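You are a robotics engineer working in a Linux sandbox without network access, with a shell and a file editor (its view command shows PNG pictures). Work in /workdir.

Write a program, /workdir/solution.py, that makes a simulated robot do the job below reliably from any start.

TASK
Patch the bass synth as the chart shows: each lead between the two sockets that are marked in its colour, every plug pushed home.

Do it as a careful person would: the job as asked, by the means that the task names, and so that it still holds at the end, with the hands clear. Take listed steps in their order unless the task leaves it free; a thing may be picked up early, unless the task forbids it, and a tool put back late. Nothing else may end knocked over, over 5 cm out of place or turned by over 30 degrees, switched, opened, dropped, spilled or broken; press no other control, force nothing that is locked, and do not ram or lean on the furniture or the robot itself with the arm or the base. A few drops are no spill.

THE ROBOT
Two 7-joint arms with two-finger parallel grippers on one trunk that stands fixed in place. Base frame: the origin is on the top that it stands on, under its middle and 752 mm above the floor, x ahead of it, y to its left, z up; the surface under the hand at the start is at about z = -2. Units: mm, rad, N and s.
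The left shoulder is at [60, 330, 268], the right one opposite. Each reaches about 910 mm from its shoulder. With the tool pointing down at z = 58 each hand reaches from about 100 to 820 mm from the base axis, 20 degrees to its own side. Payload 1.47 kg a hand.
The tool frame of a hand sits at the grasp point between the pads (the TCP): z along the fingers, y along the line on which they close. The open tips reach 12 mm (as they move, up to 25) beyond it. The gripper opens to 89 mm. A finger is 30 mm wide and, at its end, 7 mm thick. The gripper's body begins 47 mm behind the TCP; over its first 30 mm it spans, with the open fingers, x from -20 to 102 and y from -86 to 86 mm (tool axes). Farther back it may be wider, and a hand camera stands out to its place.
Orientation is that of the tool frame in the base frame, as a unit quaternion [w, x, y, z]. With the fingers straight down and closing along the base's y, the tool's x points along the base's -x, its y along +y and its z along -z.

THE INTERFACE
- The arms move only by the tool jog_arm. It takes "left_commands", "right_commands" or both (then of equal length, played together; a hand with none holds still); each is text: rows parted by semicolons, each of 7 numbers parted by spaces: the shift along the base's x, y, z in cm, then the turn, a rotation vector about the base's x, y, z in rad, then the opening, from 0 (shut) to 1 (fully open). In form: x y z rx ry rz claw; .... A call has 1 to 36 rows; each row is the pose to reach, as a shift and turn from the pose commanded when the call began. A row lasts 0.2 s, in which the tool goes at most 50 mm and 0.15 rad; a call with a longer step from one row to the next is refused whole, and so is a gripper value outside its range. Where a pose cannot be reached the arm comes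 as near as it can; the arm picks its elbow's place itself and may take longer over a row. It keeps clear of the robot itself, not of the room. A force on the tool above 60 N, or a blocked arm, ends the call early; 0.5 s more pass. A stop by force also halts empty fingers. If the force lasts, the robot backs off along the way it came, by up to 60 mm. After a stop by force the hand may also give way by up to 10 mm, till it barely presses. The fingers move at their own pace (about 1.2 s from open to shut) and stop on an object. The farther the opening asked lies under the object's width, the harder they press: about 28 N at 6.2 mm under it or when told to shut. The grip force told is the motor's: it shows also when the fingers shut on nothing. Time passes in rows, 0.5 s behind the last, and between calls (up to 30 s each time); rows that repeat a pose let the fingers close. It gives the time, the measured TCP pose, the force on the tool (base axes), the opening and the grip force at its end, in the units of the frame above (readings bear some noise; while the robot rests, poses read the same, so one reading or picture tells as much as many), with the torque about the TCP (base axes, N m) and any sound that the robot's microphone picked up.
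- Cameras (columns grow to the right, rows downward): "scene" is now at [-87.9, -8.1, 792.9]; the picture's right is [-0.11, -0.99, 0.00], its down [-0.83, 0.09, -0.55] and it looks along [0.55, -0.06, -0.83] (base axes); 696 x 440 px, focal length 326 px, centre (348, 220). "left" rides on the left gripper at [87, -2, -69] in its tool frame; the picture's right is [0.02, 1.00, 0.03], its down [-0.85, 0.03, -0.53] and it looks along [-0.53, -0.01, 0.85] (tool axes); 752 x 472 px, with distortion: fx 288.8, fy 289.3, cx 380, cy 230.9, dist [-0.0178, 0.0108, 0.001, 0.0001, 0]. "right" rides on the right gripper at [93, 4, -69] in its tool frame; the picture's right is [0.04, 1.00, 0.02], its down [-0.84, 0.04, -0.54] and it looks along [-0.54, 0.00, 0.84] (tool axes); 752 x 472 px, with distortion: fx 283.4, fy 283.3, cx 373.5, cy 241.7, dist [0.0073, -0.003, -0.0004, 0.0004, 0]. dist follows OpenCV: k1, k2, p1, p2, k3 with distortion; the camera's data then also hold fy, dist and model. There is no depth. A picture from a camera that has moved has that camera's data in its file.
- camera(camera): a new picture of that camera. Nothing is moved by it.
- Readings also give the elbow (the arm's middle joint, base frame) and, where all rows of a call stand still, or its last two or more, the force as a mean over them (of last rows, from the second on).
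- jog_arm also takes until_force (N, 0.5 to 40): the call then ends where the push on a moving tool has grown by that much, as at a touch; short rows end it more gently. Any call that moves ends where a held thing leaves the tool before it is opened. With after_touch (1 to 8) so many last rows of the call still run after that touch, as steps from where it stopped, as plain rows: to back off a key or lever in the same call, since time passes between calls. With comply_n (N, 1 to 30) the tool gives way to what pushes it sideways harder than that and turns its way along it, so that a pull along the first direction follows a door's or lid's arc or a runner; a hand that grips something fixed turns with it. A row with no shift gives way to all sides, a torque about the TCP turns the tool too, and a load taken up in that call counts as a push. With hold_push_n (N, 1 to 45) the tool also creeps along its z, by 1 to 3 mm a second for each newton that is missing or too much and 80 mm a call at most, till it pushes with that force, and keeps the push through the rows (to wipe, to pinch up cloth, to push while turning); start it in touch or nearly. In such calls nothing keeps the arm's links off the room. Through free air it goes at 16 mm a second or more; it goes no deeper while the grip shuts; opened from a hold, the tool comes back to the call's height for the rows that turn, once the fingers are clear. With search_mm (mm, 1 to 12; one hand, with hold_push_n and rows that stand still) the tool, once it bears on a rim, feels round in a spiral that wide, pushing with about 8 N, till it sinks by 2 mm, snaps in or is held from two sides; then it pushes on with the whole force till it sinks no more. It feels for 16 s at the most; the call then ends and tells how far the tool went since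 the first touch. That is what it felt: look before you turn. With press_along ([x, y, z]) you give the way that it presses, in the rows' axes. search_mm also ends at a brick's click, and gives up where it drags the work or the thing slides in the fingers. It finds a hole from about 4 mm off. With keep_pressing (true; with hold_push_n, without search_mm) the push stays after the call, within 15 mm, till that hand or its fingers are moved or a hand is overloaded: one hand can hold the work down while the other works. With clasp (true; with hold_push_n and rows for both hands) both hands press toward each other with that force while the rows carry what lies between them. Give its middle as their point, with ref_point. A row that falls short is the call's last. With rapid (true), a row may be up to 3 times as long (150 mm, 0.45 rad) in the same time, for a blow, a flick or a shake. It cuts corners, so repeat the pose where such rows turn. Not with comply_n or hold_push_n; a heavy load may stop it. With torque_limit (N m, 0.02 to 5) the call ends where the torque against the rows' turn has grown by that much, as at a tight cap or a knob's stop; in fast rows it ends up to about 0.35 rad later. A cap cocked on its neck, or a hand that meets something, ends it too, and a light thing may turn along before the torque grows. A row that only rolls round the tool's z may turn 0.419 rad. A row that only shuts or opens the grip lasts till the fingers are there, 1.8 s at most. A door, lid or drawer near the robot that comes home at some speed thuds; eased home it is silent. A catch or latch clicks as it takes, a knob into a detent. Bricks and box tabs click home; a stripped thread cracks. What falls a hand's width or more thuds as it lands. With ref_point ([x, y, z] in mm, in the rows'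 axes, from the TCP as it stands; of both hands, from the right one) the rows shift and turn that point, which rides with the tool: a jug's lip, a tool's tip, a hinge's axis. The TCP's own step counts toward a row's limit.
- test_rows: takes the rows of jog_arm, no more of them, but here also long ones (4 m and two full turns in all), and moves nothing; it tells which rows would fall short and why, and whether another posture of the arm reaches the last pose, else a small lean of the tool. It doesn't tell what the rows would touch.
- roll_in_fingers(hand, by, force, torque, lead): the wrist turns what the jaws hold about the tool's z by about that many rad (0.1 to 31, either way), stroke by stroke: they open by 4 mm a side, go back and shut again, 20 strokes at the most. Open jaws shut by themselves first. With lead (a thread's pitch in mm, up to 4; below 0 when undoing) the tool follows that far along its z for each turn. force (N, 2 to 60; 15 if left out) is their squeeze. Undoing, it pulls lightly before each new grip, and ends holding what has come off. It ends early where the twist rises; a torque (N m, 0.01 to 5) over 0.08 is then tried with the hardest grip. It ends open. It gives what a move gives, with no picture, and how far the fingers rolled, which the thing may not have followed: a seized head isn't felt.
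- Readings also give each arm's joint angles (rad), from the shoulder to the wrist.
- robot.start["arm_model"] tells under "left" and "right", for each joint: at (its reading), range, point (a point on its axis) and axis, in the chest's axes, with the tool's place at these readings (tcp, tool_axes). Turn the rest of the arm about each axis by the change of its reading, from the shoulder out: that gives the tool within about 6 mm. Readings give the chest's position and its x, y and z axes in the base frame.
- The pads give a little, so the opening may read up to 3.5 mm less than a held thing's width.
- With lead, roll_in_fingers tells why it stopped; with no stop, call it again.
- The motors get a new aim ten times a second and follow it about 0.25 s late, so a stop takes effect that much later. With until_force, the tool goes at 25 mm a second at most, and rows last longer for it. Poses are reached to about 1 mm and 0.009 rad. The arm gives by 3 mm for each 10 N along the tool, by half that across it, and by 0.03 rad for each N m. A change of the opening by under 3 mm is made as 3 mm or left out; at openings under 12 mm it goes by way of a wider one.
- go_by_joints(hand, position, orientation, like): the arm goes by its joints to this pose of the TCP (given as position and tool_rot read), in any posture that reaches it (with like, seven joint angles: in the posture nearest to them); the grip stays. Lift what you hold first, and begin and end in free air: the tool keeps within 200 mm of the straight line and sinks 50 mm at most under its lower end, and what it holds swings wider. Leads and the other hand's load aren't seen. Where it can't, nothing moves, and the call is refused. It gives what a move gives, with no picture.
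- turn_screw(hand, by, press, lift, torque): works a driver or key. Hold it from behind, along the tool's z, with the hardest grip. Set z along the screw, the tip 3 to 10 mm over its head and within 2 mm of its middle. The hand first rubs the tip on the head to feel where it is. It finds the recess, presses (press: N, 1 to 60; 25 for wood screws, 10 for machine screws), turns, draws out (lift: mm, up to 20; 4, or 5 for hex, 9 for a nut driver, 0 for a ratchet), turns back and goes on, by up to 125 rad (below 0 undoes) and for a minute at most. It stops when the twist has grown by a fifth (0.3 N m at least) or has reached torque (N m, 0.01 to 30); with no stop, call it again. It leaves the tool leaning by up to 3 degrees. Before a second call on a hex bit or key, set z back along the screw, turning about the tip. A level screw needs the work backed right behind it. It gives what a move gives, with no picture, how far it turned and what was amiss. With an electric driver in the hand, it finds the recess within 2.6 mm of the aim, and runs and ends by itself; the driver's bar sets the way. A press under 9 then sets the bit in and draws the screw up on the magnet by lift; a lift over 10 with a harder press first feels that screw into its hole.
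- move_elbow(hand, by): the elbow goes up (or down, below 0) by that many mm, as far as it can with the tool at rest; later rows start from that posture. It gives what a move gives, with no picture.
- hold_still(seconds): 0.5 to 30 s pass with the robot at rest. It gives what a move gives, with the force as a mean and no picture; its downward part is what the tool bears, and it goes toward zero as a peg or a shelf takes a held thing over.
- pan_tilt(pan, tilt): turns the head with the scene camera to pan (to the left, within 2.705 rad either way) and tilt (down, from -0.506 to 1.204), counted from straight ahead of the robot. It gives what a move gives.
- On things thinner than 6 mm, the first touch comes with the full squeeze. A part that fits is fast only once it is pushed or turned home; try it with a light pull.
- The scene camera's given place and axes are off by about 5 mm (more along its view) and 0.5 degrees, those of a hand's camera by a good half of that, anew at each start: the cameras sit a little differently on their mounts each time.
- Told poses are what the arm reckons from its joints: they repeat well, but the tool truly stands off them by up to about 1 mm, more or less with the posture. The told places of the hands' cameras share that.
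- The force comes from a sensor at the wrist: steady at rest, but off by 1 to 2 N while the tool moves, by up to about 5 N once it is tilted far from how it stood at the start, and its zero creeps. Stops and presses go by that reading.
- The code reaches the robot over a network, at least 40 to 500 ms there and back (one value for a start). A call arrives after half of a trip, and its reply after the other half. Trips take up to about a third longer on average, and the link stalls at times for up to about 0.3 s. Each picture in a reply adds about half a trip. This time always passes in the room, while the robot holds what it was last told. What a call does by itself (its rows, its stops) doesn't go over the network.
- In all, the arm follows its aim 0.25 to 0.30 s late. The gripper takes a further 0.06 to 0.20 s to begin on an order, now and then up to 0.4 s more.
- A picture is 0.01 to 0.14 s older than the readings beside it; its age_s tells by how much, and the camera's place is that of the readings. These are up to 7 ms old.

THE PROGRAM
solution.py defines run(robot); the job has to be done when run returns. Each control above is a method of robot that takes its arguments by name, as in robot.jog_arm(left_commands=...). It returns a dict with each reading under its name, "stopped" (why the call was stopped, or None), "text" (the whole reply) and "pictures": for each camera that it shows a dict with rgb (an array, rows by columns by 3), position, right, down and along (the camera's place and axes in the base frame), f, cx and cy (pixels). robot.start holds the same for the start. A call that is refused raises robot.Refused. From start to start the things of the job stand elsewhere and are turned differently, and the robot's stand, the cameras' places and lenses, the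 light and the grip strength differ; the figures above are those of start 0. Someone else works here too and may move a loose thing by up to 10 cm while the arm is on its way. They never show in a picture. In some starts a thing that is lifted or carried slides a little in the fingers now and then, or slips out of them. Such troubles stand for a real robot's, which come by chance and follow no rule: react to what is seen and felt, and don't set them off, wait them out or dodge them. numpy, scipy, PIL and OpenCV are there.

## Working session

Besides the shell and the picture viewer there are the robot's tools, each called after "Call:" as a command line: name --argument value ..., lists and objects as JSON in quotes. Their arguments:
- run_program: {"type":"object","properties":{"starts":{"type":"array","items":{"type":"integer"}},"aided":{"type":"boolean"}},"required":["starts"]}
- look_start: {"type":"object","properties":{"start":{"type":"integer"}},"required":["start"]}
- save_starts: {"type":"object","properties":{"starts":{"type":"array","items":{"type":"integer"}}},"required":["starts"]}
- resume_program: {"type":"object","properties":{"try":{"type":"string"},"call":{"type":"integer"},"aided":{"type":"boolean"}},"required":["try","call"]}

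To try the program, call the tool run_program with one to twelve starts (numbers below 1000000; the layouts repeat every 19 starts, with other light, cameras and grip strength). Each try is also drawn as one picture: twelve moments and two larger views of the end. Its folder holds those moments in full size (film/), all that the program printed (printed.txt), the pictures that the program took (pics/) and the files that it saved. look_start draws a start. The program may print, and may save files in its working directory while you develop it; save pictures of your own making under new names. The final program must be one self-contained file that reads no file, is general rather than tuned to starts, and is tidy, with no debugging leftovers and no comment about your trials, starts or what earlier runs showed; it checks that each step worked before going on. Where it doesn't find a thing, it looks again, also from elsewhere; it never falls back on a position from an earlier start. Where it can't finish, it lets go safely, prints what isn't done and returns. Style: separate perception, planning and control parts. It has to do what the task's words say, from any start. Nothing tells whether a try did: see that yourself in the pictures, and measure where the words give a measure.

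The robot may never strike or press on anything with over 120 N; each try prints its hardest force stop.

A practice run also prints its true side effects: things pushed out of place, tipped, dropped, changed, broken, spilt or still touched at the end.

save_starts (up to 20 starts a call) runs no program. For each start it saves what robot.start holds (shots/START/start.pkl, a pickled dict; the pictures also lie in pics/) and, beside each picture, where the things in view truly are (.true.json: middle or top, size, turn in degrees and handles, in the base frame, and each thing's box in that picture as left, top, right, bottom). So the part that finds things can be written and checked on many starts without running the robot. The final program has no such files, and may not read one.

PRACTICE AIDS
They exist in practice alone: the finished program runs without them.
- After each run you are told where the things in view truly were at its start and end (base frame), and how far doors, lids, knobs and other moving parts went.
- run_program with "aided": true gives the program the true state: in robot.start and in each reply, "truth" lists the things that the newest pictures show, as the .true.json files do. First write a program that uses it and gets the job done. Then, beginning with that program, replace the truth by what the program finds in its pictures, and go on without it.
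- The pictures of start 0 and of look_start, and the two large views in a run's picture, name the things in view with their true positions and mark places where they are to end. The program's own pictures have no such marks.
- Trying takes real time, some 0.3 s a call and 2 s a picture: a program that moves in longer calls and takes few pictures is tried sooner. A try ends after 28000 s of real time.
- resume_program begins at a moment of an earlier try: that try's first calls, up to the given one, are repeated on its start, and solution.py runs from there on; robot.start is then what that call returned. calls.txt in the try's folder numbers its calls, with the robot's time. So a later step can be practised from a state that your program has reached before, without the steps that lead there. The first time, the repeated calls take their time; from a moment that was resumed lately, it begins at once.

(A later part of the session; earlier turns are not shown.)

```bash
cd /workdir && cat src/60_job.py
```

```text
class Lead:
    """Gets one lead into its sockets, choosing each step by where its two plugs are."""

    SETBACKS = 12
    # Where a lead is looked for, in panel coordinates.
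    PLACES = [(v, side * u) for v, u in ((-70, 290), (-170, 420), (-50, 60), (20, 400), (-260, 280))
              for side in (1, -1)]

    def __init__(self, arms, world, panel, colour):
        self.arms, self.world, self.colour = arms, world, colour
        self.sockets, self.last_seen = world.chart.patch[colour], world.synth.origin
        self.steps = Handling(world, panel, colour)

    @property
    def done(self):
        return self.world.home.issuperset(self.sockets)

    def patch(self):
        setbacks = 0
        for _ in range(5 * self.SETBACKS):
            if self.done or setbacks == self.SETBACKS:
                break
            try:
                self.next_step()
            except Setback as setback:
                print(f"{self.colour} lead: {setback}")
                setbacks += 1
                self.withdraw()
        self.empty_hands()

    def holders(self):
        """The arms that hold a plug, the lower one first."""
        return sorted((arm for arm in self.arms if arm.held), key=lambda arm: arm.pose.p[2])

    def empty_sockets(self):
        return [socket for socket in self.sockets if socket not in self.world.filled]

    def next_step(self):
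        world, steps, holders, empty = self.world, self.steps, self.holders(), self.empty_sockets()
        filled = sorted(world.filled.intersection(self.sockets), key=lambda socket: socket in world.home)
        tries = 3 if len(holders) == 1 else 2
        if not empty:
            arm = self.arm_for(filled[0])
            arm.other.park()
            steps.push_home(arm, filled[0], steps.reach_round(arm, filled[0]))
            steps.back_out(arm)
        elif holders and (steps.misses[holders[0]] >= tries or not all(can_insert(arm.held) for arm in holders)):
            self.free_hand(holders[0])
        elif len(holders) == len(empty):
            self.plug_in(holders[0], self.first_of(empty, holders[0]))
        elif holders:
            steps.hand_over(holders[0], self.first_of(empty, holders[0].other))
        elif filled:
            steps.pull_out(self.arm_for(filled[0]), filled[0])
        else:
            steps.pick_up(*self.find_loose_plug())

    @staticmethod
    def first_of(sockets, arm):
        """The front socket is filled first; else the one on the arm's side."""
        return max(sockets, key=lambda socket: (socket[0], arm.sign * socket[1]))

    def arm_for(self, socket):
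        """The arm on whose side of the panel the socket is."""
        return max(self.arms, key=lambda arm: arm.sign * (socket[1] - 3 + self.world.synth.origin[1] / 1000))

    def plug_in(self, arm, socket):
        if not arm.other.held:
            arm.other.park()
        self.steps.push_home(arm, socket, self.steps.insert(arm, socket, self.tether()))
        self.steps.back_out(arm)

    def tether(self):
        """The point to which the cord ties the free plug once the other is in, and how far it reaches from there."""
        for socket in self.world.filled.intersection(self.sockets):
            return self.world.synth.upright(socket, 40).centre, 0.78 * CORD * self.world.scale
        return None

    def free_hand(self, arm):
        """Give up the hold on a plug without dropping the lead."""
        if arm.other.held:
            self.steps.hand_back(arm)
        elif self.tether():
            self.steps.abandon(arm, self.empty_sockets()[0], self.tether())
        else:
            self.steps.set_down(arm)

    def empty_hands(self):
        for arm in self.holders():
            with suppress(Setback):
                self.free_hand(arm)
            if arm.held:
                arm.held = None
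                arm.ease(arm.pose.shifted((self.world.floor(arm.pose.p) + 30 - arm.pose.p[2]) * Z))
                self.steps.let_go(arm)

    def find_loose_plug(self):
        """Look over one place after another until a plug shows that can be taken; gives the arm and its courses."""
        if len(self.world.loose.get(self.colour, [])):
            self.last_seen = np.median(self.world.loose[self.colour], 0)
        places = self.world.synth.point(self.PLACES, -CASE_HEIGHT)
        for place in sorted(places, key=lambda place: norm(place - self.last_seen)):
            arm = max(self.arms, key=lambda arm: arm.sign * place[1])
            arm.other.park()
            arm.rise()
            arm.grip(FULL_OPENING)
            views = []
            for shift in np.outer([1, -1], [30, 45 * arm.sign, 0]):
                with suppress(Setback):
                    facings = arm.sign * np.array([0, -25, 25, 60, -60])
                    arm.travel(arm.planner.viewpoints(place + shift, [340, 380, 440], facings, [20, 10]))
                    views.append(arm.look())
            if views:
                self.steps.follow_synth(*views)
                plugs = self.steps.finder(*views).lying()[:2]
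                plugs = [plug for plug in plugs if plug.quality > max(0.6, plugs[0].quality - 0.2)]
                if courses := arm.planner.grasps(plugs, views, self.steps.tried):
                    self.last_seen = place
                    return arm, courses
        raise Setback("no plug shows that a hand can take")

    def withdraw(self):
        """After a setback, bring the hands up out of the things."""
        for arm in sorted(self.arms, key=lambda arm: arm.pose.p[2]):
            with suppress(Setback):
                arm.rise()


def patching_order(patch):
    """The colours so that plugs stand in the way of few sockets still to be filled; front sockets come first."""
    order = []

    def rank(colour):
        waiting = {socket for other in patch if other != colour and other not in order for socket in patch[other]}
        hindered = sum((1, col) in waiting for row, col in patch[colour] if row == 0)
        return hindered, -sum(row for row, _ in patch[colour]), min(patch[colour])

    while len(order) < len(patch):
        order.append(min((colour for colour in patch if colour not in order), key=rank))
    return order


def inspect(arms, world, leads):
    """Look at the patch from several sides; a plug that isn't seen to be home no longer counts as such."""
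    views = []
    for arm, facing in itertools.product(arms, (-170, 110, 60)):
        with suppress(Setback):
            arm.other.park()
            arm.rise()
            arm.grip(FULL_OPENING)
            facings = arm.sign * (facing + np.array([0, -15, 15]))
            arm.travel(arm.planner.viewpoints(world.synth.origin + 20 * Z, [300, 330, 360], facings, [-20, -10]))
            views.append(arm.look())
    if len(views) > 2 and leads[0].steps.follow_synth(*views):
        for lead in leads:
            for socket in lead.sockets:
                gaps = [lead.steps.gap_under(view, socket) for view in views]
                if all(gap is None or gap > 8 for gap in gaps):
                    world.home.discard(socket)


def patch_synth(robot, arms, world):
    """Do the job; gives the colours of the leads that are not done."""
    views = Survey(robot, arms, world).run()
    panel = PanelPrint(views, world.synth)
    for colour in world.chart.patch:
        world.loose[colour] = np.concatenate([lead_points(view, colour, world.synth) for view in views])
    leads = [Lead(arms, world, panel, colour) for colour in patching_order(world.chart.patch)]
    for _ in range(3):
        if not all(lead.done for lead in leads):
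            for lead in leads:
                lead.patch()
            inspect(arms, world, leads)
    return [lead.colour for lead in leads if not lead.done]


def run(robot):
    world = World(table=0.0)
    arms = both_arms(robot, world)
    try:
        missing = patch_synth(robot, arms, world)
        print(f"Not patched: {', '.join(missing)}." if missing else "All leads are patched.")
    except Setback as setback:
        print(f"Nothing is patched: {setback}.")
    for arm in arms:
        with suppress(Setback):
            arm.park()
```

```bash
cd /workdir && cat src/50_hand.py src/40_survey.py
```

```text
class Handling:
    """The single steps with the plugs of one lead.  Each checks its own result and raises Setback if it failed."""

    LOOSE_GRIP = 8.0
    TAPS = 12

    def __init__(self, world, panel, colour):
        self.world, self.panel, self.colour = world, panel, colour
        self.barrel = 2 * BARREL_RADIUS * world.scale
        self.tried, self.misses = [], {}

    def finder(self, *views):
        return PlugFinder(views, self.colour, self.world)

    def follow_synth(self, *views):
        """Find the synth anew in the pictures; true if it shows."""
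        synth, match = self.panel.locate(views, self.world.synth)
        if match > 0.6:
            self.world.synth = synth
        return match > 0.6

    def check_synth(self, arm, view):
        """Make sure that the synth still stands where the hand is heading; if it doesn't show, step back and look."""
        before = self.world.synth.point(SOCKET_VU)
        if self.follow_synth(view):
            if norm(self.world.synth.point(SOCKET_VU) - before).max() < 15:
                return
        else:
            for _ in range(2):
                pose = arm.pose
                arm.ease(Pose(pose.p + 25 * (behind(pose) + Z), turn(pose.R[:, 1], 18) @ pose.R), escorted=True)
                if self.follow_synth(arm.look()):
                    break
        raise Setback("the synth has moved")

    def close_on(self, arm, held):
        """Shut the fingers and note how the plug sits in them."""
        self.pinch(arm)
        arm.held = Plug(held.centre * [1, 0, 1], unit(held.axis * [1, 0, 1]))
        self.misses[arm] = 0

    def pinch(self, arm):
        arm.grip(0)
        if abs(arm.width - self.barrel) > 2.2:
            self.let_go(arm)
            raise Setback("the fingers did not close on the plug alone")

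    def let_go(self, arm):
        arm.held = None
        arm.grip(max(arm.width, self.barrel) + self.LOOSE_GRIP)

    def check_seat(self, arm, view):
        """See whether the plug has slid in the fingers."""
        seen = PlugFinder([view], self.colour, self.world, gripped=True).ranged(arm.held.to_base(arm.pose))
        if seen.quality > 0.7:
            arm.held = seen.to_local(arm.pose)

    def pick_up(self, arm, courses):
        arm.grip(56)
        course = arm.travel(courses)
        grasp = course.detail
        self.tried.append(grasp.pose)
        if not arm.ease(course.poses[1]):
            raise Setback("something is in the way above the plug")
        view = arm.look()
        plug = self.finder(view).again(grasp.plug)
        if plug.quality < 0.62 or norm(plug.centre - grasp.plug.centre) > 10:
            raise Setback("the plug is not where it was seen")
        grasp = replace(grasp, plug=plug)
        arm.grip(finger_room([view], plug)[0])
        if arm.move(grasp.pose.shifted(15 * grasp.away), step=8):
            if not arm.move(grasp.pose.shifted(-5 * grasp.away), step=1.2, until_force=3):
                arm.move(arm.pose.shifted(0.8 * grasp.away))
        self.close_on(arm, plug.to_local(arm.pose))
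        self.tried.pop()
        arm.ease(arm.pose.shifted(15 * grasp.away), course.poses[0])

    def set_down(self, arm):
        """Lay the lead on the table so that the plug in hand can be taken up anew."""
        arm.other.park()
        above, down = arm.travel(arm.planner.set_downs(arm.held, arm.pose)).poses
        if not arm.ease(down) and arm.pose.p[2] > down.p[2] + 40:
            arm.ease(above)
            raise Setback("the lead could not be laid down")
        self.let_go(arm)
        self.world.loose[self.colour] = down.p[None]
        arm.ease(arm.pose.shifted(60 * Z))

    def dangle(self, arm, spot):
        """Lift the lead by the plug in hand until its other plug hangs at the spot."""
        course = arm.travel(arm.planner.dangles(arm.held, arm.pose, spot))
        self.world.loose.pop(self.colour, None)
        if not arm.ease(course.poses[1]):
            raise Setback("the lead could not be carried over the synth")

    def hand_over(self, holder, socket):
        """The holder lets the lead's free plug hang, and the other hand takes it out of the air."""
        catcher = holder.other
        spot = catching_spot(self.world.synth, socket, catcher.sign, self.misses[holder])
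        self.misses[holder] += 1
        catcher.park()
        self.dangle(holder, spot)
        self.world.hanging = spot
        try:
            catcher.grip(FULL_OPENING)
            course = catcher.travel(catcher.planner.catches(spot, socket))
            for _ in range(3):
                if self.catch(catcher, self.watch(catcher, course.poses[:2], spot), course.detail):
                    self.check_seat(holder, holder.look())
                    return
                catcher.move(catcher.pose.shifted(50 * behind(catcher.pose)), course.poses[0], opening=FULL_OPENING)
            raise Setback("the hanging plug could not be caught")
        finally:
            if not catcher.held:
                catcher.park()
            self.world.hanging = None

    def watch(self, arm, viewpoints, spot):
        """The hanging plug, once it is seen to be at rest."""
        view, last = arm.look(), Plug(spot, -Z)
        for k in range(1, 14):
            arm.move(viewpoints[k % 2])
            earlier, view = view, arm.look()
            plug = self.finder(earlier, view).hanging(spot)
            if min(plug.quality, last.quality) > 0.7 and norm(plug.centre - last.centre) < 2 + k / 4:
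                return plug
            last = plug
        raise Setback("no plug hangs under the hand")

    def catch(self, arm, plug, facing):
        """Close the fingers on a hanging plug; true if it then sits well in them."""
        arm.move(hand_on(plug, CATCH_SEAT, facing).shifted(45 * heading(facing)), opening=50)
        for _ in range(3):
            arm.move(hand_on(plug, CATCH_SEAT, facing), step=8, rest=3)
            plug = self.finder(arm.look()).ranged(plug)
            if plug.quality < 0.7:
                return False
            if norm(plug.to_local(arm.pose).centre - CATCH_SEAT.centre) < 5.5:
                break
        with suppress(Setback):
            self.close_on(arm, plug.to_local(arm.pose))
            self.check_seat(arm, arm.look())
            if norm(arm.held.centre - CATCH_SEAT.centre) < 9:
                return True
        self.let_go(arm)
        return False

    def hand_back(self, catcher):
        """With a plug in each hand: let the lower one hang from the other hand again."""
        holder, height = catcher.other, self.world.synth.origin[2] + 270 - catcher.pose.p[2]
        catcher.ease(catcher.pose.shifted(max(height, 0) * Z), escorted=True)
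        above = catcher.pose.p + 0.92 * CORD * self.world.scale * Z - 70 * behind(catcher.pose)
        holder.ease(Pose(above, holder.pose.R))
        self.let_go(catcher)
        catcher.ease(catcher.pose.shifted(90 * behind(catcher.pose) + 40 * Z), opening=FULL_OPENING)

    def insert(self, arm, socket, tether):
        """Feel the plug in hand into the socket, as far as it goes lightly, and let it stand there."""
        world, other = self.world, arm.other
        self.misses[arm] += 1
        courses = arm.ranked(arm.planner.insertions(arm.held, socket), tied=True)
        if other.held and courses:
            path = np.array([pose.p for pose in [arm.pose] + courses[0].poses])
            other.travel(other.planner.escorts(other.held, other.pose, path, courses[0].detail), (arm.pose.p, CORD))
        facing = arm.travel(courses, tether, escorted=True).detail
        view = arm.look()
        self.check_seat(arm, view)
        self.check_synth(arm, view)
        standing = hand_on(world.synth.upright(socket, DETENT), arm.held, facing)
        touching = standing.shifted((PIN * world.scale - DETENT) * Z)
        if not arm.ease(way_to(standing)[1], touching.shifted(8 * Z), escorted=True):
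            raise Setback("something is in the way above the socket")
        self.feel_for_hole(arm, touching)
        self.sink(arm, world.synth.socket(socket), standing.p[2] + 1)
        world.filled.add(socket)
        self.misses[other] = 0
        arm.jog(arm.pose)
        self.let_go(arm)
        return facing

    def feel_for_hole(self, arm, touching):
        """Tap the pin on the panel until it sinks."""
        axes, misses, hover = np.array([behind(touching), touching.R[:, 1], -Z]), np.zeros((0, 3)), -4
        for _ in range(self.TAPS):
            arm.move(touching.shifted(np.r_[likely_hole(misses), hover] @ axes), step=4, rest=2)
            arm.tare()
            if arm.press(touching.p[2] - 5, 3.5, 2):
                return
            misses = np.vstack([misses, axes @ (arm.pose.p - touching.p)])
            hover = min(misses[:, 2].min(), 0) - 3
            arm.jog(arm.pose.shifted((misses[-1, 2] - hover) * Z), step=4)
        raise Setback("the plug did not find its hole")

    @staticmethod
    def sink(arm, mouth, height):
        """Press a pin that has found its hole down to that height; where it jams, swing it the way it is urged."""
        for _ in range(6):
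            if arm.press(height, 15, 4) or arm.pose.p[2] < height + 3:
                return
            across, urge = arm.pose.R[:, 1], arm.moment + np.cross(arm.pose.p - mouth, arm.force) / 1000
            swing = turn(across, 2.5 * np.sign(urge @ across))
            arm.jog(Pose(arm.aim.p + (swing - np.eye(3)) @ (arm.pose.p - mouth), swing @ arm.aim.R))

    def abandon(self, arm, socket, tether):
        """Bring a plug that won't go in down to the panel and leave it there."""
        down = arm.travel(arm.planner.insertions(CATCH_SEAT, socket), tether).poses
        arm.ease(down[1], down[2].shifted(25 * Z + 15 * behind(down[2])))
        self.let_go(arm)
        self.back_out(arm)

    def gap_under(self, view, socket):
        """How far the plug in the socket stands above home, or None if it doesn't show."""
        plug = self.finder(view).shifted(self.world.synth.upright(socket, 9), [Z, view.camera.R[:, 0]], [13, 3])
        return plug.centre[2] - self.world.synth.upright(socket, 0).centre[2] if plug.quality > 0.55 else None

    def reach_round(self, arm, socket):
        """Bring the open fingers round a standing plug from its side, under its arching cord."""
        arm.rise()
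        arm.grip(FULL_OPENING)
        facing = arm.travel(arm.planner.reaches(socket)).detail
        self.check_synth(arm, arm.look())
        arm.grip(self.barrel + self.LOOSE_GRIP + 2)
        around = hand_on(self.world.synth.upright(socket, DETENT), PUSH_SEAT, facing)
        if not (arm.ease(around.shifted(20 * behind(around))) and arm.move(around, step=3, until_force=6)):
            raise Setback("something is in the way of the plug")
        return facing

    def take_hold(self, arm, socket, facing):
        """With the open fingers round a standing plug: grip it squarely; gives the gap under it."""
        synth = self.world.synth
        arm.move(hand_on(synth.upright(socket, DETENT), PUSH_SEAT, facing), step=4)
        seen = self.gap_under(arm.look(), socket)
        gap = DETENT * (socket not in self.world.home) if seen is None else seen
        if abs(gap - DETENT) > 2.5:
            arm.move(hand_on(synth.upright(socket, gap), PUSH_SEAT, facing), step=4)
        arm.tare()
        arm.grip(0)
        if seen is None and arm.width < 9:
            self.world.filled.discard(socket)
            self.world.home.discard(socket)
        self.pinch(arm)
        return gap

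    def push_home(self, arm, socket, facing):
        """With the open fingers round a standing plug: push it straight down until it is seen to sit on the panel."""
        for force in (32, 52):
            gap = self.take_hold(arm, socket, facing)
            top = arm.pose.p[2]
            try:
                arm.press(top - gap - 3, force, 3.5)
            finally:
                arm.jog(arm.pose, step=8, rest=1)
                self.let_go(arm)
            seen = self.gap_under(arm.look(), socket)
            if (gap - top + arm.pose.p[2] if seen is None else seen) < 2:
                self.world.home.add(socket)
                return
        raise Setback("the plug is not home yet")

    def pull_out(self, arm, socket):
        """Take a plug out of its socket again, while the other hand holds the synth down."""
        helper = arm.other
        helper.park()
        gap = self.take_hold(arm, socket, self.reach_round(arm, socket))
        try:
            helper.grip(0)
            down = helper.travel(helper.planner.hold_downs(socket)).poses[1]
            if not helper.ease(down.shifted(10 * Z)):
                raise Setback("something is in the way above the panel")
            helper.tare()
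            helper.press(down.p[2] - 20, 30, 3)
            free = arm.press(arm.pose.p[2] + DETENT + 10 - gap, 45, 3.5)
        except Setback:
            free = False
        helper.jog(helper.pose.shifted(10 * Z), step=6)
        if free:
            self.close_on(arm, PUSH_SEAT)
            self.world.filled.discard(socket)
            self.world.home.discard(socket)
        else:
            arm.jog(arm.pose, step=8)
            self.let_go(arm)
        helper.rise(-helper.pose.R[:, 2])
        helper.park()
        if not (free and arm.ease(arm.pose.shifted(160 * Z))):
            raise Setback("the plug could not be pulled out")

    def back_out(self, arm):
        """Draw the open fingers off a plug and up out of the cords."""
        arm.ease(arm.pose.shifted(20 * behind(arm.pose) + 8 * Z))
        arm.rise(-arm.pose.R[:, 2])


class Survey:
    """Finds the synth, reads the chart and calibrates the hand cameras."""

    # Distance, facing (for the left hand; mirrored for the right) and tilt of the views of the panel.
    PANEL_VIEWS = [(200, -130, 35), (190, 165, -10), (310, 95, -12), (210, 80, 30), (310, 20, 30)]

    def __init__(self, robot, arms, world):
        self.robot, self.arms, self.world = robot, arms, world

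    def run(self):
        world = self.world
        world.synth = self.spot_synth()
        near, far = sorted(self.arms, key=lambda arm: -arm.sign * world.synth.origin[1])
        if far.pose.p[1] * far.sign < 300:
            far.park()
        chart_views = self.view_chart(near)
        far.parked = False
        far.park()
        panel_views = self.view_panel(near)
        near.park()
        panel_views += self.view_panel(far)
        rough = next(filter(None, (find_synth(view, world.synth.origin[2]) for view in panel_views)), world.synth)
        world.synth, calibrations = fit_survey(panel_views, rough)
        world.table = world.synth.origin[2] - CASE_HEIGHT * world.scale
        for arm in self.arms:
            arm.calibration = calibrations[arm.side]
        for view in chart_views:
            view.calibrate(near.calibration)
        world.chart = read_chart(chart_views) or world.chart
        return panel_views

    def spot_synth(self):
        z = self.world.table + CASE_HEIGHT
        pictures = self.robot.start["pictures"]
        views = [View(pictures[arm.side], arm.side, arm.pose) for arm in self.arms] + [View(pictures["scene"])]
        for view in views:
            if synth := find_synth(view, z):
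                return synth
        for pan in (0.0, 0.35, -0.35):
            self.robot.pan_tilt(pan=pan, tilt=0.9)
            for arm in self.arms:
                arm.move(arm.pose.shifted([0, 60 * arm.sign, 25]))
            scene = View(self.robot.camera(camera="scene")["pictures"]["scene"])
            for view in [scene] + [arm.look() for arm in self.arms]:
                if synth := find_synth(view, z):
                    return synth
        raise Setback("the synth was not found")

    def view_chart(self, arm):
        """Look behind the synth until two pictures agree on the chart."""
        behind = self.world.synth.point([-270, 0], 25)
        views = []
        for sideways, facing, distance in ((0, 175, 300), (0, 155, 320), (-1, 170, 360), (1, 170, 360), (-1, 150, 400)):
            target = behind * [1, 0.5, 1] + 90 * sideways * arm.sign * Y
            facings = -arm.sign * (facing - np.array([0, 8, 16]))
            try:
                arm.travel(arm.planner.viewpoints(target, [distance], facings, [58, 50]))
            except Setback:
                continue
            views.append(arm.look())
            self.world.chart = read_chart(views)
            if self.world.chart:
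                return views
        raise Setback("the chart could not be read")

    def view_panel(self, arm):
        views = []
        for distance, facing, tilt in self.PANEL_VIEWS:
            facings = arm.sign * (facing + np.array([0, -15, 15, -30, 30]))
            try:
                arm.travel(arm.planner.viewpoints(self.world.synth.origin, [distance, distance + 30], facings,
                                                  [tilt, tilt + 12, tilt - 12]))
            except Setback:
                continue
            views.append(arm.look())
        return views
```

```bash
cd /workdir && cat src/21_plan.py exp/dbg.py exp/e9.py lg.py seg.sh
```

```text
def seat(lean, depth):
    """A plug in the tool's frame, its pin `lean` degrees from x toward z and its axis `depth` within the fingers."""
    cos, sin = np.cos(np.radians(lean)), np.sin(np.radians(lean))
    axis, inward = np.array([cos, 0, sin]), np.array([sin, 0, -cos]) * np.sign(cos)
    corner = np.array([-FINGER_HALF * np.sign(round(inward[0], 3)), 0, fingertip(0)])
    return Plug(corner + depth * inward + 1.5 * axis, axis)


def hand_on(plug, held, facing, roll=0.0):
    """The tool's pose in which the plug sits as `held`, with the camera's side toward `facing`."""
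    across = turn(plug.axis, roll) @ heading(facing - 90)
    across = unit(across - (across @ plug.axis) * plug.axis)
    R = np.c_[plug.axis, across, np.cross(plug.axis, across)] @ np.c_[held.axis, Y, np.cross(held.axis, Y)].T
    return Pose(plug.centre - R @ held.centre, R)


def depth_of(held):
    """How far the fingers reach past the axis of a plug that points out of them."""
    return np.cross(held.centre - [-FINGER_HALF, 0, fingertip(0)], Y) @ held.axis


def can_insert(held):
    """Whether a plug so held can be stood upright in a socket with the hand clear of the panel."""
    return held.axis[0] > 0 and held.axis[2] > 0.79 and 0 < depth_of(held) < 22


def behind(pose):
    """The level direction toward the camera's side of the hand."""
    return heading(azimuth(pose.R[:, 0]))


def way_to(standing):
    """The poses from which a plug is brought down to where it stands in its socket."""
    return [standing.shifted(160 * Z + 60 * behind(standing)), standing.shifted(85 * Z)]


def catching_spot(synth, socket, sign, misses):
    """Where a plug for that socket is caught: above all cords, and after misses more to the catcher's side."""
    x, y, z = synth.socket(socket)
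    return np.array([np.clip(x - 60, 480, 530), sign * np.clip(sign * y, -20 + 45 * misses, 90), z + 245])


def likely_hole(misses):
    """Where to try a pin next, toward the camera and across; each miss has these two and how deep the pin got.

    A picture tells the distance least well, and beside its hole the pin sinks a little into the rim.
    """
    places = level_grid(np.zeros(3), 14, 0.5)[..., :2]
    apart = norm(places[..., None, :] - misses[:, :2])
    misfit = misses[:, 2] - 1.5 * ramp(apart, 3.3, 2)
    misfit -= misfit.sum(-1, keepdims=True) / (len(misses) + 0.5)
    odds = np.prod((0.01 + ramp(apart, 0.7, 2.2)) / (1 + (misfit / 0.5) ** 2), -1)
    odds /= (1 + norm((places - [-2, 0]) / [4.5, 1.6]) ** 2) ** 2.5
    return places.reshape(-1, 2)[ndimage.gaussian_filter(odds, 2).argmax()]


PICK_SEAT, CATCH_SEAT, PUSH_SEAT = seat(60, 6), seat(56, 12), seat(70, 13)


@dataclass
class Grasp:
    """A way to take a lying plug."""
    plug: Plug
    held: Plug
    roll: float

    @property
    def pose(self):
        return hand_on(self.plug, self.held, azimuth(self.plug.axis) + 180 * (self.held.axis[0] < 0), self.roll)

    @property
    def away(self):
        """The direction in which the hand leaves the plug, square to it."""
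        return self.pose.R @ np.cross(Y, self.held.axis) * np.sign(self.held.axis[0])


class PlugPlanner(Planner):
    """The courses by which an arm can do each step with a plug."""

    def grasps(self, plugs, views, tried):
        """From high above down onto one of the lying plugs; poses like those tried before are avoided."""
        world, options = self.world, []
        for plug in plugs:
            flat = plug.axis[2] == 0
            clutter = finger_room(views, plug)[1]
            for lean, roll in itertools.product((60, 56, 30, 0, -30, 150, 180, 210),
                                                (0, 8, -8) if flat else range(-160, 181, 20)):
                grasp = Grasp(plug, seat(lean, BARREL_RADIUS * world.scale - 0.7 if flat else 7), roll)
                pose = grasp.pose
                hover = pose.shifted(45 * grasp.away)
                if pose.R[2, 2] > -0.3 or min(world.room(pose.shifted(3 * Z)), world.room(hover)) < 4.5:
                    continue
                cost = 4 * (not can_insert(grasp.held)) + 0.3 * (lean == 56) + (14 if flat else 2) * abs(pose.R[2, 1])
                cost += 14 * clutter + 8 * max(0.85 - plug.quality, 0)
                cost += sum(1 + 3 * (norm(rotvec(old.R @ pose.R.T)) < 0.3)
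                            for old in tried if norm(old.p - pose.p) < 25)
                options.append(([world.clear_of_cords(hover.shifted(80 * Z)), hover, pose], cost, grasp))
        return self.courses(sorted(options, key=lambda option: option[1])[:30])

    def dangles(self, held, pose, spot):
        """Up from the pose with the plug in hand, and across until the lead's other plug hangs at the spot."""
        options = []
        for facing, tilt, flip in itertools.product(range(-30, 121, 30), (45, 60, 75, 90), (0, 1)):
            R = attitude(-self.sign * facing + 180 * flip, -tilt if flip else tilt)
            pin = R @ held.axis
            bend = np.arccos(np.clip(pin[2], -1, 1)) / (np.pi / 2)
            if bend > 1.2:
                continue
            hang = 75 * bend * heading(azimuth(pin)) + (CORD + BARREL + 2 * SLEEVE - 37 * bend ** 2) * Z
            end = Pose(spot + self.world.scale * hang - R @ held.centre, R)
            for share in (1, 0.75, 0.5):
                hoisted = end.shifted(share * (pose.p - end.p) * [1, 1, 0])
                options.append(([hoisted, end], 2 * (1 - share) + abs(facing - 60) / 45, None))
        upright = hand_on(Plug(spot, -Z), CATCH_SEAT, self.world.synth.yaw + 180 + 20 * self.sign)
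        courses = self.courses(options)
        for later in sorted(self.courses([([upright], 0, None)]), key=lambda course: course.cost)[:1]:
            for course in courses:
                course.cost += max(joint_distance(course.last, later.last) - 2, 0)
        return courses

    def _at_socket(self, held, socket, way_in, margin=2.0, asides=range(-90, 61, 6)):
        """Through the poses `way_in(pose)` to the pose in which the plug stands in the socket."""
        synth, options = self.world.synth, []
        for aside in asides:
            facing = synth.yaw + 180 + self.sign * aside
            pose = hand_on(synth.upright(socket, DETENT), held, facing)
            pushed = hand_on(synth.upright(socket, 0), PUSH_SEAT, facing)
            room = min(self.world.room(pose, socket), self.world.room(pushed, socket))
            if room > margin:
                options.append((way_in(pose) + [pose], abs(aside) / 25 + 2 * ramp(room, 7, 2), facing))
        return self.courses(options)

    def catches(self, spot, socket):
        """Past two viewpoints to a plug that hangs at the spot, and on with it to the socket."""
        def way_in(pose):
            turned, catch = (hand_on(Plug(spot, -Z), CATCH_SEAT, azimuth(behind(pose)) - self.sign * aside)
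                             for aside in (15, 0))
            views = [view.shifted(110 * behind(view) + 70 * Z + self.sign * aside * view.R[:, 1])
                     for view, aside in ((turned, 40), (catch, -30))]
            return views + [catch] + way_to(pose)

        return self._at_socket(CATCH_SEAT, socket, way_in, margin=3.5, asides=range(-30, 31, 6))

    def insertions(self, held, socket):
        return self._at_socket(held, socket, way_to)

    def reaches(self, socket):
        """With empty fingers to the plug that stands in the socket, from its side."""
        return self._at_socket(PUSH_SEAT, socket, lambda pose: [
            self.world.clear_of_cords(pose.shifted(20 * behind(pose)), -pose.R[:, 2])])

    def escorts(self, held, pose, twin_path, facing):
        """Beside the other hand on its way, so that the cord leads away from that hand with little slack."""
        options = []
        for rank, (ahead, aside) in enumerate(((0.7, 0.4), (0.7, 0.8), (0.45, 0.5), (0.4, 0.9))):
            offset = turn(Z, facing + 180) @ unit([ahead, self.sign * aside, 1]) * 0.87 * CORD * self.world.scale
            for share in (0, 0.4, 1):
                R = pose.toward(Pose(pose.p, attitude(-40 * self.sign, 65)), share).R
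                poses = [Pose(place + offset - R @ held.centre, R) for place in twin_path]
                options.append((poses, share + 0.5 * rank, None))
        return self.courses(options)

    def hold_downs(self, socket):
        """Down with shut fingers onto the panel, beside the hand that pulls a plug out of the socket."""
        world, options = self.world, []
        u = SOCKET_VU[SOCKETS.index(socket), 1]
        for apart, facing, tilt in itertools.product((105, 125, 145, 180), (30, 60, 90, 120), (-10, -20, -30)):
            R = attitude(world.synth.yaw + self.sign * facing, tilt)
            place = world.synth.point([-66, u + self.sign * apart], 3)
            pose = Pose(place - fingertip(0) * R[:, 2], R)
            if world.synth.outside(place) < -10 and world.room(pose.shifted(5 * Z)) > 3:
                options.append(([world.clear_of_cords(pose, -R[:, 2]), pose], apart / 50 + tilt / 20, None))
        return self.courses(options)

    def resting_places(self):
        """Ways for a plug to lie on the table, clear of the other leads, from which this arm can take it up well."""
        world, options = self.world, []
        taken = cKDTree(np.vstack([world.synth.origin, *world.loose.values()]))
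        for v, u, yaw in itertools.product((-190, -130, -70), (240, 300, 360, 420), range(0, 360, 45)):
            centre = world.synth.point([v, self.sign * u], BARREL_RADIUS - CASE_HEIGHT)
            poses = [Grasp(Plug(centre, heading(yaw + off)), PICK_SEAT, 0).pose for off in (-20, 20, 0)]
            if min(world.distance(pose.to_base(HAND_OUTLINE)).min() for pose in poses) > 25:
                free = taken.query(centre + np.outer([-30, 0, 35], heading(yaw)))[0].min()
                options.append((poses, 4 * ramp(free, 40, 5), Plug(centre, heading(yaw))))
        return self.courses(options)

    def set_downs(self, held, pose):
        """Down with the plug in hand to a resting place, pin first, so that the cord trails behind it."""
        now, options = held.to_base(pose), []
        for place in self.resting_places():
            plug = place.detail
            cost = place.cost + norm((plug.centre - now.centre)[:2]) / 250 + 0.5 * norm(plug.axis - now.axis)
            way = np.clip(now.centre[2] - plug.centre[2], 110, 300) * (Z - 0.5 * plug.axis)
            for rise in (3, 20, 45):
                end = Grasp(plug, held, 0).pose.shifted(rise * Z)
                if self.world.room(end) > 6:
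                    options.append(([self.world.clear_of_cords(end.shifted(way)), end], cost + rise / 15, None))
                    break
        return self.courses(sorted(options, key=lambda option: option[1])[:40])


# ---- development instrumentation (not part of the final program)
import pickle, time, sys, traceback
np.set_printoptions(suppress=True, precision=1, linewidth=200)
LOG = open("log.txt", "w")
_print = print
def log(*a):
    _print(*a, file=LOG, flush=True)
def print(*a):
    (log if ' lead: ' in str(a[0]) else _print)(*a)
CALLS = [0]
class Spy:
    def __init__(s, robot):
        s._r = robot; s.start = robot.start; s.Refused = robot.Refused
    def __getattr__(s, name):
        def call(**k):
            CALLS[0] += 1
            who = '<'.join([f.name for f in traceback.extract_stack()[-2:-8:-1] if f.name not in ('jog', 'move', 'ease', '_call', '<genexpr>', 'after', 'plug_in', 'wrapped', 'next_step', 'patch', 'run')][:3])
            how = {a: b for a, b in k.items() if a not in ('left_commands', 'right_commands', 'hand', 'position', 'orientation', 'like', 'press_along')}
            try:
                r = getattr(s._r, name)(**k)
            except s.Refused as e:
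                log(f'#{CALLS[0]}', who, 'REFUSED', e, np.array(k.get('position', [])), np.round(k.get('like', []), 2).tolist()); raise
            side = k.get('hand') or next((a[:-9] for a in k if a.endswith('_commands')), 'right'); oth = 'left' if side == 'right' else 'right'
            Spy.time = r.get('time_s', getattr(Spy, 'time', 0))
            if name != 'camera':
                extra = [l.replace("; the commanded pose now lies on the row's line, as far along as the tool got", '').replace('the force on the tool changed by as much as was asked', 'FORCE')[:170] for l in r['text'].split('\n') if not l.startswith(('left_', 'right_', 'chest', 'head', 'time_s', 'left joints', 'right joints', 'truth', 'stops so far'))]
                q = np.array(r[side + '_joint angles'])
                log(f'#{CALLS[0]}', r['time_s'], side[0], who, r[side + '_position'], 'F', r[side + '_force'], 'w', r[side + '_gripper_width'], *(('q', q) if 'travel' in who else ()), *(('M', r[side + '_moment']) if 'rise' in who or 'sink' in who or r['stopped'] else ()), *(('other', r[oth + '_position'], r[oth + '_force']) if oth + '_commands' in k or norm(np.array(r[oth + '_force'])) > 2.5 else ()),
                    'dq %.2f' % abs(q - k['like']).max() if 'like' in k else '', how or '', extra or '')
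            else:
                Spy.last = r
            return r
        return call
_look = Arm.look
def look(self):
    v = _look(self); w = self.planner.world
    who = [f.name for f in traceback.extract_stack()[:-1] if f.name[0] != '<'][-1]
    v.name = f'v{CALLS[0]:04d}_{who}'
    pickle.dump(dict(pic=Spy.last['pictures'][self.side], side=self.side, tool=(self.pose.p, self.pose.R), width=self.width, seat=self.calibration.seat, gains=self.calibration.gains, hues=self.calibration.hues,
                     synth=w.synth and (w.synth.origin, w.synth.yaw, w.synth.scale), table=w.table, filled=set(w.filled), time=Spy.time, q=self.q, held=self.held and (self.held.centre, self.held.axis),
                     chart=w.chart and (w.chart.frame.p, w.chart.frame.R, w.chart.pitch, w.chart.patch), truth=Spy.last.get('truth')), open(v.name + '.pkl', 'wb'))
    log('   pic', v.name, Spy.time)
    return v
Arm.look = look
def show(x):
    if isinstance(x, Plug): return 'Plug(%s %s q%.2f)' % (x.centre, np.round(x.axis, 2).tolist(), x.quality)
    if isinstance(x, Synth): return 'Synth(%s %.1f)' % (x.origin, x.yaw)
    if isinstance(x, Grasp): return 'Grasp(%s lean %.0f roll %d)' % (show(x.plug), np.degrees(np.arctan2(x.held.axis[2], x.held.axis[0])), x.roll)
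    if isinstance(x, Course): return 'Course(cost %.1f %s q %s z %s)' % (x.cost, show(x.detail), x.first, x.poses[0].R[:, 2])
    if isinstance(x, (list, tuple)): return '[' + ' '.join(map(show, x)) + ']' if len(x) < 5 else f'<{len(x)}>'
    if isinstance(x, (float, np.floating)): return '%.2f' % x
    if isinstance(x, (View, Pose)) or callable(x): return ''
    if isinstance(x, Arm): return x.side
    return str(x)
def trace(cls, name, args=False):
    f = getattr(cls, name, None)
    if f is None: return
    def wrapped(self, *a, **k):
        try: r = f(self, *a, **k)
        except Setback as e:
            log('   !!', name, e)
            if name == 'next_step': scene(self.arms[0].robot, 'setback')
            raise
        if name != 'next_step': log('   >', name, *(map(show, a) if args else ()), '=', show(r))
        return r
    setattr(cls, name, wrapped)
for n in ('lying', 'again', 'hanging'): trace(PlugFinder, n, n == 'hanging')
_shifted = PlugFinder.shifted
def shifted(self, plug, d, sp):
    r = _shifted(self, plug, d, sp); log('   > shifted', np.array(d) @ (r.centre - plug.centre), 'q%.2f' % r.quality); return r
PlugFinder.shifted = shifted
trace(PanelPrint, 'locate'); trace(Arm, 'travel'); trace(Handling, 'gap_under', True); trace(Lead, 'next_step')
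_patch = Lead.patch
def patch(self):
    log('=====', self.colour); return _patch(self)
Lead.patch = patch
def scene(robot, tag):
    r = robot.camera(camera='scene'); cv2.imwrite(f'v{CALLS[0]:04d}_{tag}_scene.png', np.array(r['pictures']['scene']['rgb'], np.uint8)[..., ::-1])
_ease = Arm.ease
def ease(self, *a, **k):
    ok = _ease(self, *a, **k)
    if not ok:
        text = self.text
        for a in (self, self.other):
            if not a.parked: a.look()
        scene(self.robot, 'ease'); self.text = text
    return ok
Arm.ease = ease
_run = run
def run(robot):
    t = time.time()
    try: _run(Spy(robot))
    except Exception: log(traceback.format_exc()); print(traceback.format_exc()[-400:])
    print('real %.0f s, cpu %.0f s' % (time.time() - t, time.process_time()))
Lead.SETBACKS=6
_p7=Lead.patch
def after(self):
    if getattr(self,'once',0): return
    self.once=1
    _p7(self)
    scene(self.arms[0].robot,'after')
Lead.patch=after
import sys,re,numpy as np
# condensed: setbacks, synth moves, large forces
for d in sys.argv[1:]:
    print('##',d); last=None; n='0'
    for l in open(d+'/log.txt'):
        l=l.rstrip()
        m=re.match(r'#(\d+) ([\d.]+)?',l)
        if m: n=m.group(1)
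        if l.startswith('====='): print(l,n)
        elif '!! next_step' in l or '!! step' in l: print('  ',n,l.strip().replace('next_step ',''))
        elif '> locate' in l:
            v=np.array([float(x) for x in re.findall(r'-?\d+\.\d*',l)])
            if last is None or np.linalg.norm(v[:2]-last[:2])>4 or abs(v[3]-last[3])>1.5: print('  ',n,'synth',v.tolist())
            last=v
        elif m and ' F [' in l and 'push_home' not in l:
            f=np.array(eval(re.search(r' F (\[.*?\])',l).group(1)))
            if np.linalg.norm(f)>5 or 'heard' in l or 'left the' in l: print('  ',l[:60],f,l[l.find("['"):][:80] if "['" in l else '')
# seg.sh dir from to
awk -v a=$2 -v b=$3 '/^#[0-9]+/{n=substr($1,2)+0} n>=a && n<=b' $1/log.txt | grep -v '> travel = Course(cost [-0-9.]* None' | sed -e 's/ q \[[^]]*\]//' -e "s/'//g" -e 's/ dq [0-9.]*//' -e 's/<travel//' | cut -c1-${4:-170}
```

```bash
cd /workdir && for s in 192 204; do echo == $s; ls runs/017_start$s | head -30; cat runs/017_start$s/printed.txt | tail; tail -5 runs/017_start$s/calls.txt | cut -c1-300; tail -5 runs/017_start$s/log.txt | cut -c1-300; done
```

```text
== 192
calls.txt
film
film.png
log.txt
pics
printed.txt
solution.py
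v0003_view_chart.pkl
v0005_view_chart.pkl
v0007_view_chart.pkl
v0010_view_panel.pkl
v0012_view_panel.pkl
v0014_view_panel.pkl
v0016_view_panel.pkl
v0018_view_panel.pkl
v0021_view_panel.pkl
v0023_view_panel.pkl
v0025_view_panel.pkl
v0027_view_panel.pkl
v0029_view_panel.pkl
v0031_find_loose_plug.pkl
v0033_find_loose_plug.pkl
v0037_pick_up.pkl
39 69.7 s jog_arm
40 73.3 s jog_arm
41 74.2 s jog_arm
42 75.8 s jog_arm
43 81.5 s jog_arm
#39 69.7 r pick_up [473.4, -180.3, 35.3] F [0.5, 0.2, 0.2] w 28.0   
#40 73.3 r pick_up [473.6, -181.2, 20.0] F [0.3, 0.1, 0.3] w 28.0 M [-0.01, 0.06, 0.0]  {'until_force': 3} ['stopped in row 14 (right hand): FORCE']
#41 74.2 r pick_up [473.6, -180.9, 21.1] F [0.2, 0.1, 0.0] w 28.0   
#42 75.8 r grip<pinch<close_on [473.6, -180.9, 21.0] F [0.2, 0.0, 0.1] w 12.8   
#43 81.5 r pick_up [472.4, -179.7, 145.7] F [0.4, 0.1, -0.3] w 12.8  {'until_force': 4.0} 
== 204
calls.txt
film
film.png
log.txt
pics
printed.txt
solution.py
v0003_view_chart.pkl
v0005_view_chart.pkl
v0008_view_panel.pkl
v0010_view_panel.pkl
v0012_view_panel.pkl
v0014_view_panel.pkl
v0016_view_panel.pkl
v0019_view_panel.pkl
v0021_view_panel.pkl
v0023_view_panel.pkl
v0025_view_panel.pkl
v0027_view_panel.pkl
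v0029_find_loose_plug.pkl
v0031_find_loose_plug.pkl
27 42.2 s camera
28 44.8 s go_by_joints
29 45.4 s camera
30 47.3 s go_by_joints
31 47.7 s camera
   pic v0029_find_loose_plug 44.8
#30 47.3 r swing<travel<find_loose_plug [331.7, -151.9, 243.5] F [0.2, -0.3, 0.0] w 88.8 q [ 0.7 -0.7  0.   2.7 -0.3  0.9  0.8] dq 0.01  
   > travel = Course(cost 0.0 None q [ 0.7 -0.7  0.   2.7 -0.3  0.9  0.9] z [ 0.3  0.  -0.9])
   pic v0031_find_loose_plug 47.3
   > locate = [Synth([533.4  71.5  58.3] -5.4) 0.94]
```

```bash
cd /workdir && for s in 192 204 191; do ls -l --time-style=full-iso runs/017_start$s/{log.txt,v0003*,v0031*,printed.txt}; done; dmesg 2>/dev/null | tail -5; cat /sys/fs/cgroup/memory.events 2>/dev/null; cat /sys/fs/cgroup/memory.max /sys/fs/cgroup/memory.peak 2>/dev/null; cat runs/017_start191/printed.txt; df -h /workdir | tail -1
```

```text
-rw-r--r-- 1 agent agent    5760 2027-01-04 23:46:18.287622780 +0000 runs/017_start192/log.txt
-rw-r--r-- 1 agent agent       0 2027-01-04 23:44:21.643548829 +0000 runs/017_start192/printed.txt
-rw-r--r-- 1 agent agent 1068696 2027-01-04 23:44:28.511618150 +0000 runs/017_start192/v0003_view_chart.pkl
-rw-r--r-- 1 agent agent 1069061 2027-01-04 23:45:46.282694138 +0000 runs/017_start192/v0031_find_loose_plug.pkl
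-rw-r--r-- 1 agent agent    4299 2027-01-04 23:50:51.527634305 +0000 runs/017_start204/log.txt
-rw-r--r-- 1 agent agent       0 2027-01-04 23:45:27.739680885 +0000 runs/017_start204/printed.txt
-rw-r--r-- 1 agent agent 1068696 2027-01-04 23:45:34.207620921 +0000 runs/017_start204/v0003_view_chart.pkl
-rw-r--r-- 1 agent agent 1069061 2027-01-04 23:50:51.470311355 +0000 runs/017_start204/v0031_find_loose_plug.pkl
-rw-r--r-- 1 agent agent 88028 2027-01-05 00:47:08.245451051 +0000 runs/017_start191/log.txt
-rw-r--r-- 1 agent agent    45 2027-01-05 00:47:08.247776729 +0000 runs/017_start191/printed.txt
All leads are patched.
real 3807 s, cpu 60 s
/dev/vda        252G  7.9G   74G  10% /ls: cannot access 'runs/017_start191/v0003*': No such file or directory
ls: cannot access 'runs/017_start191/v0031*': No such file or directory
```

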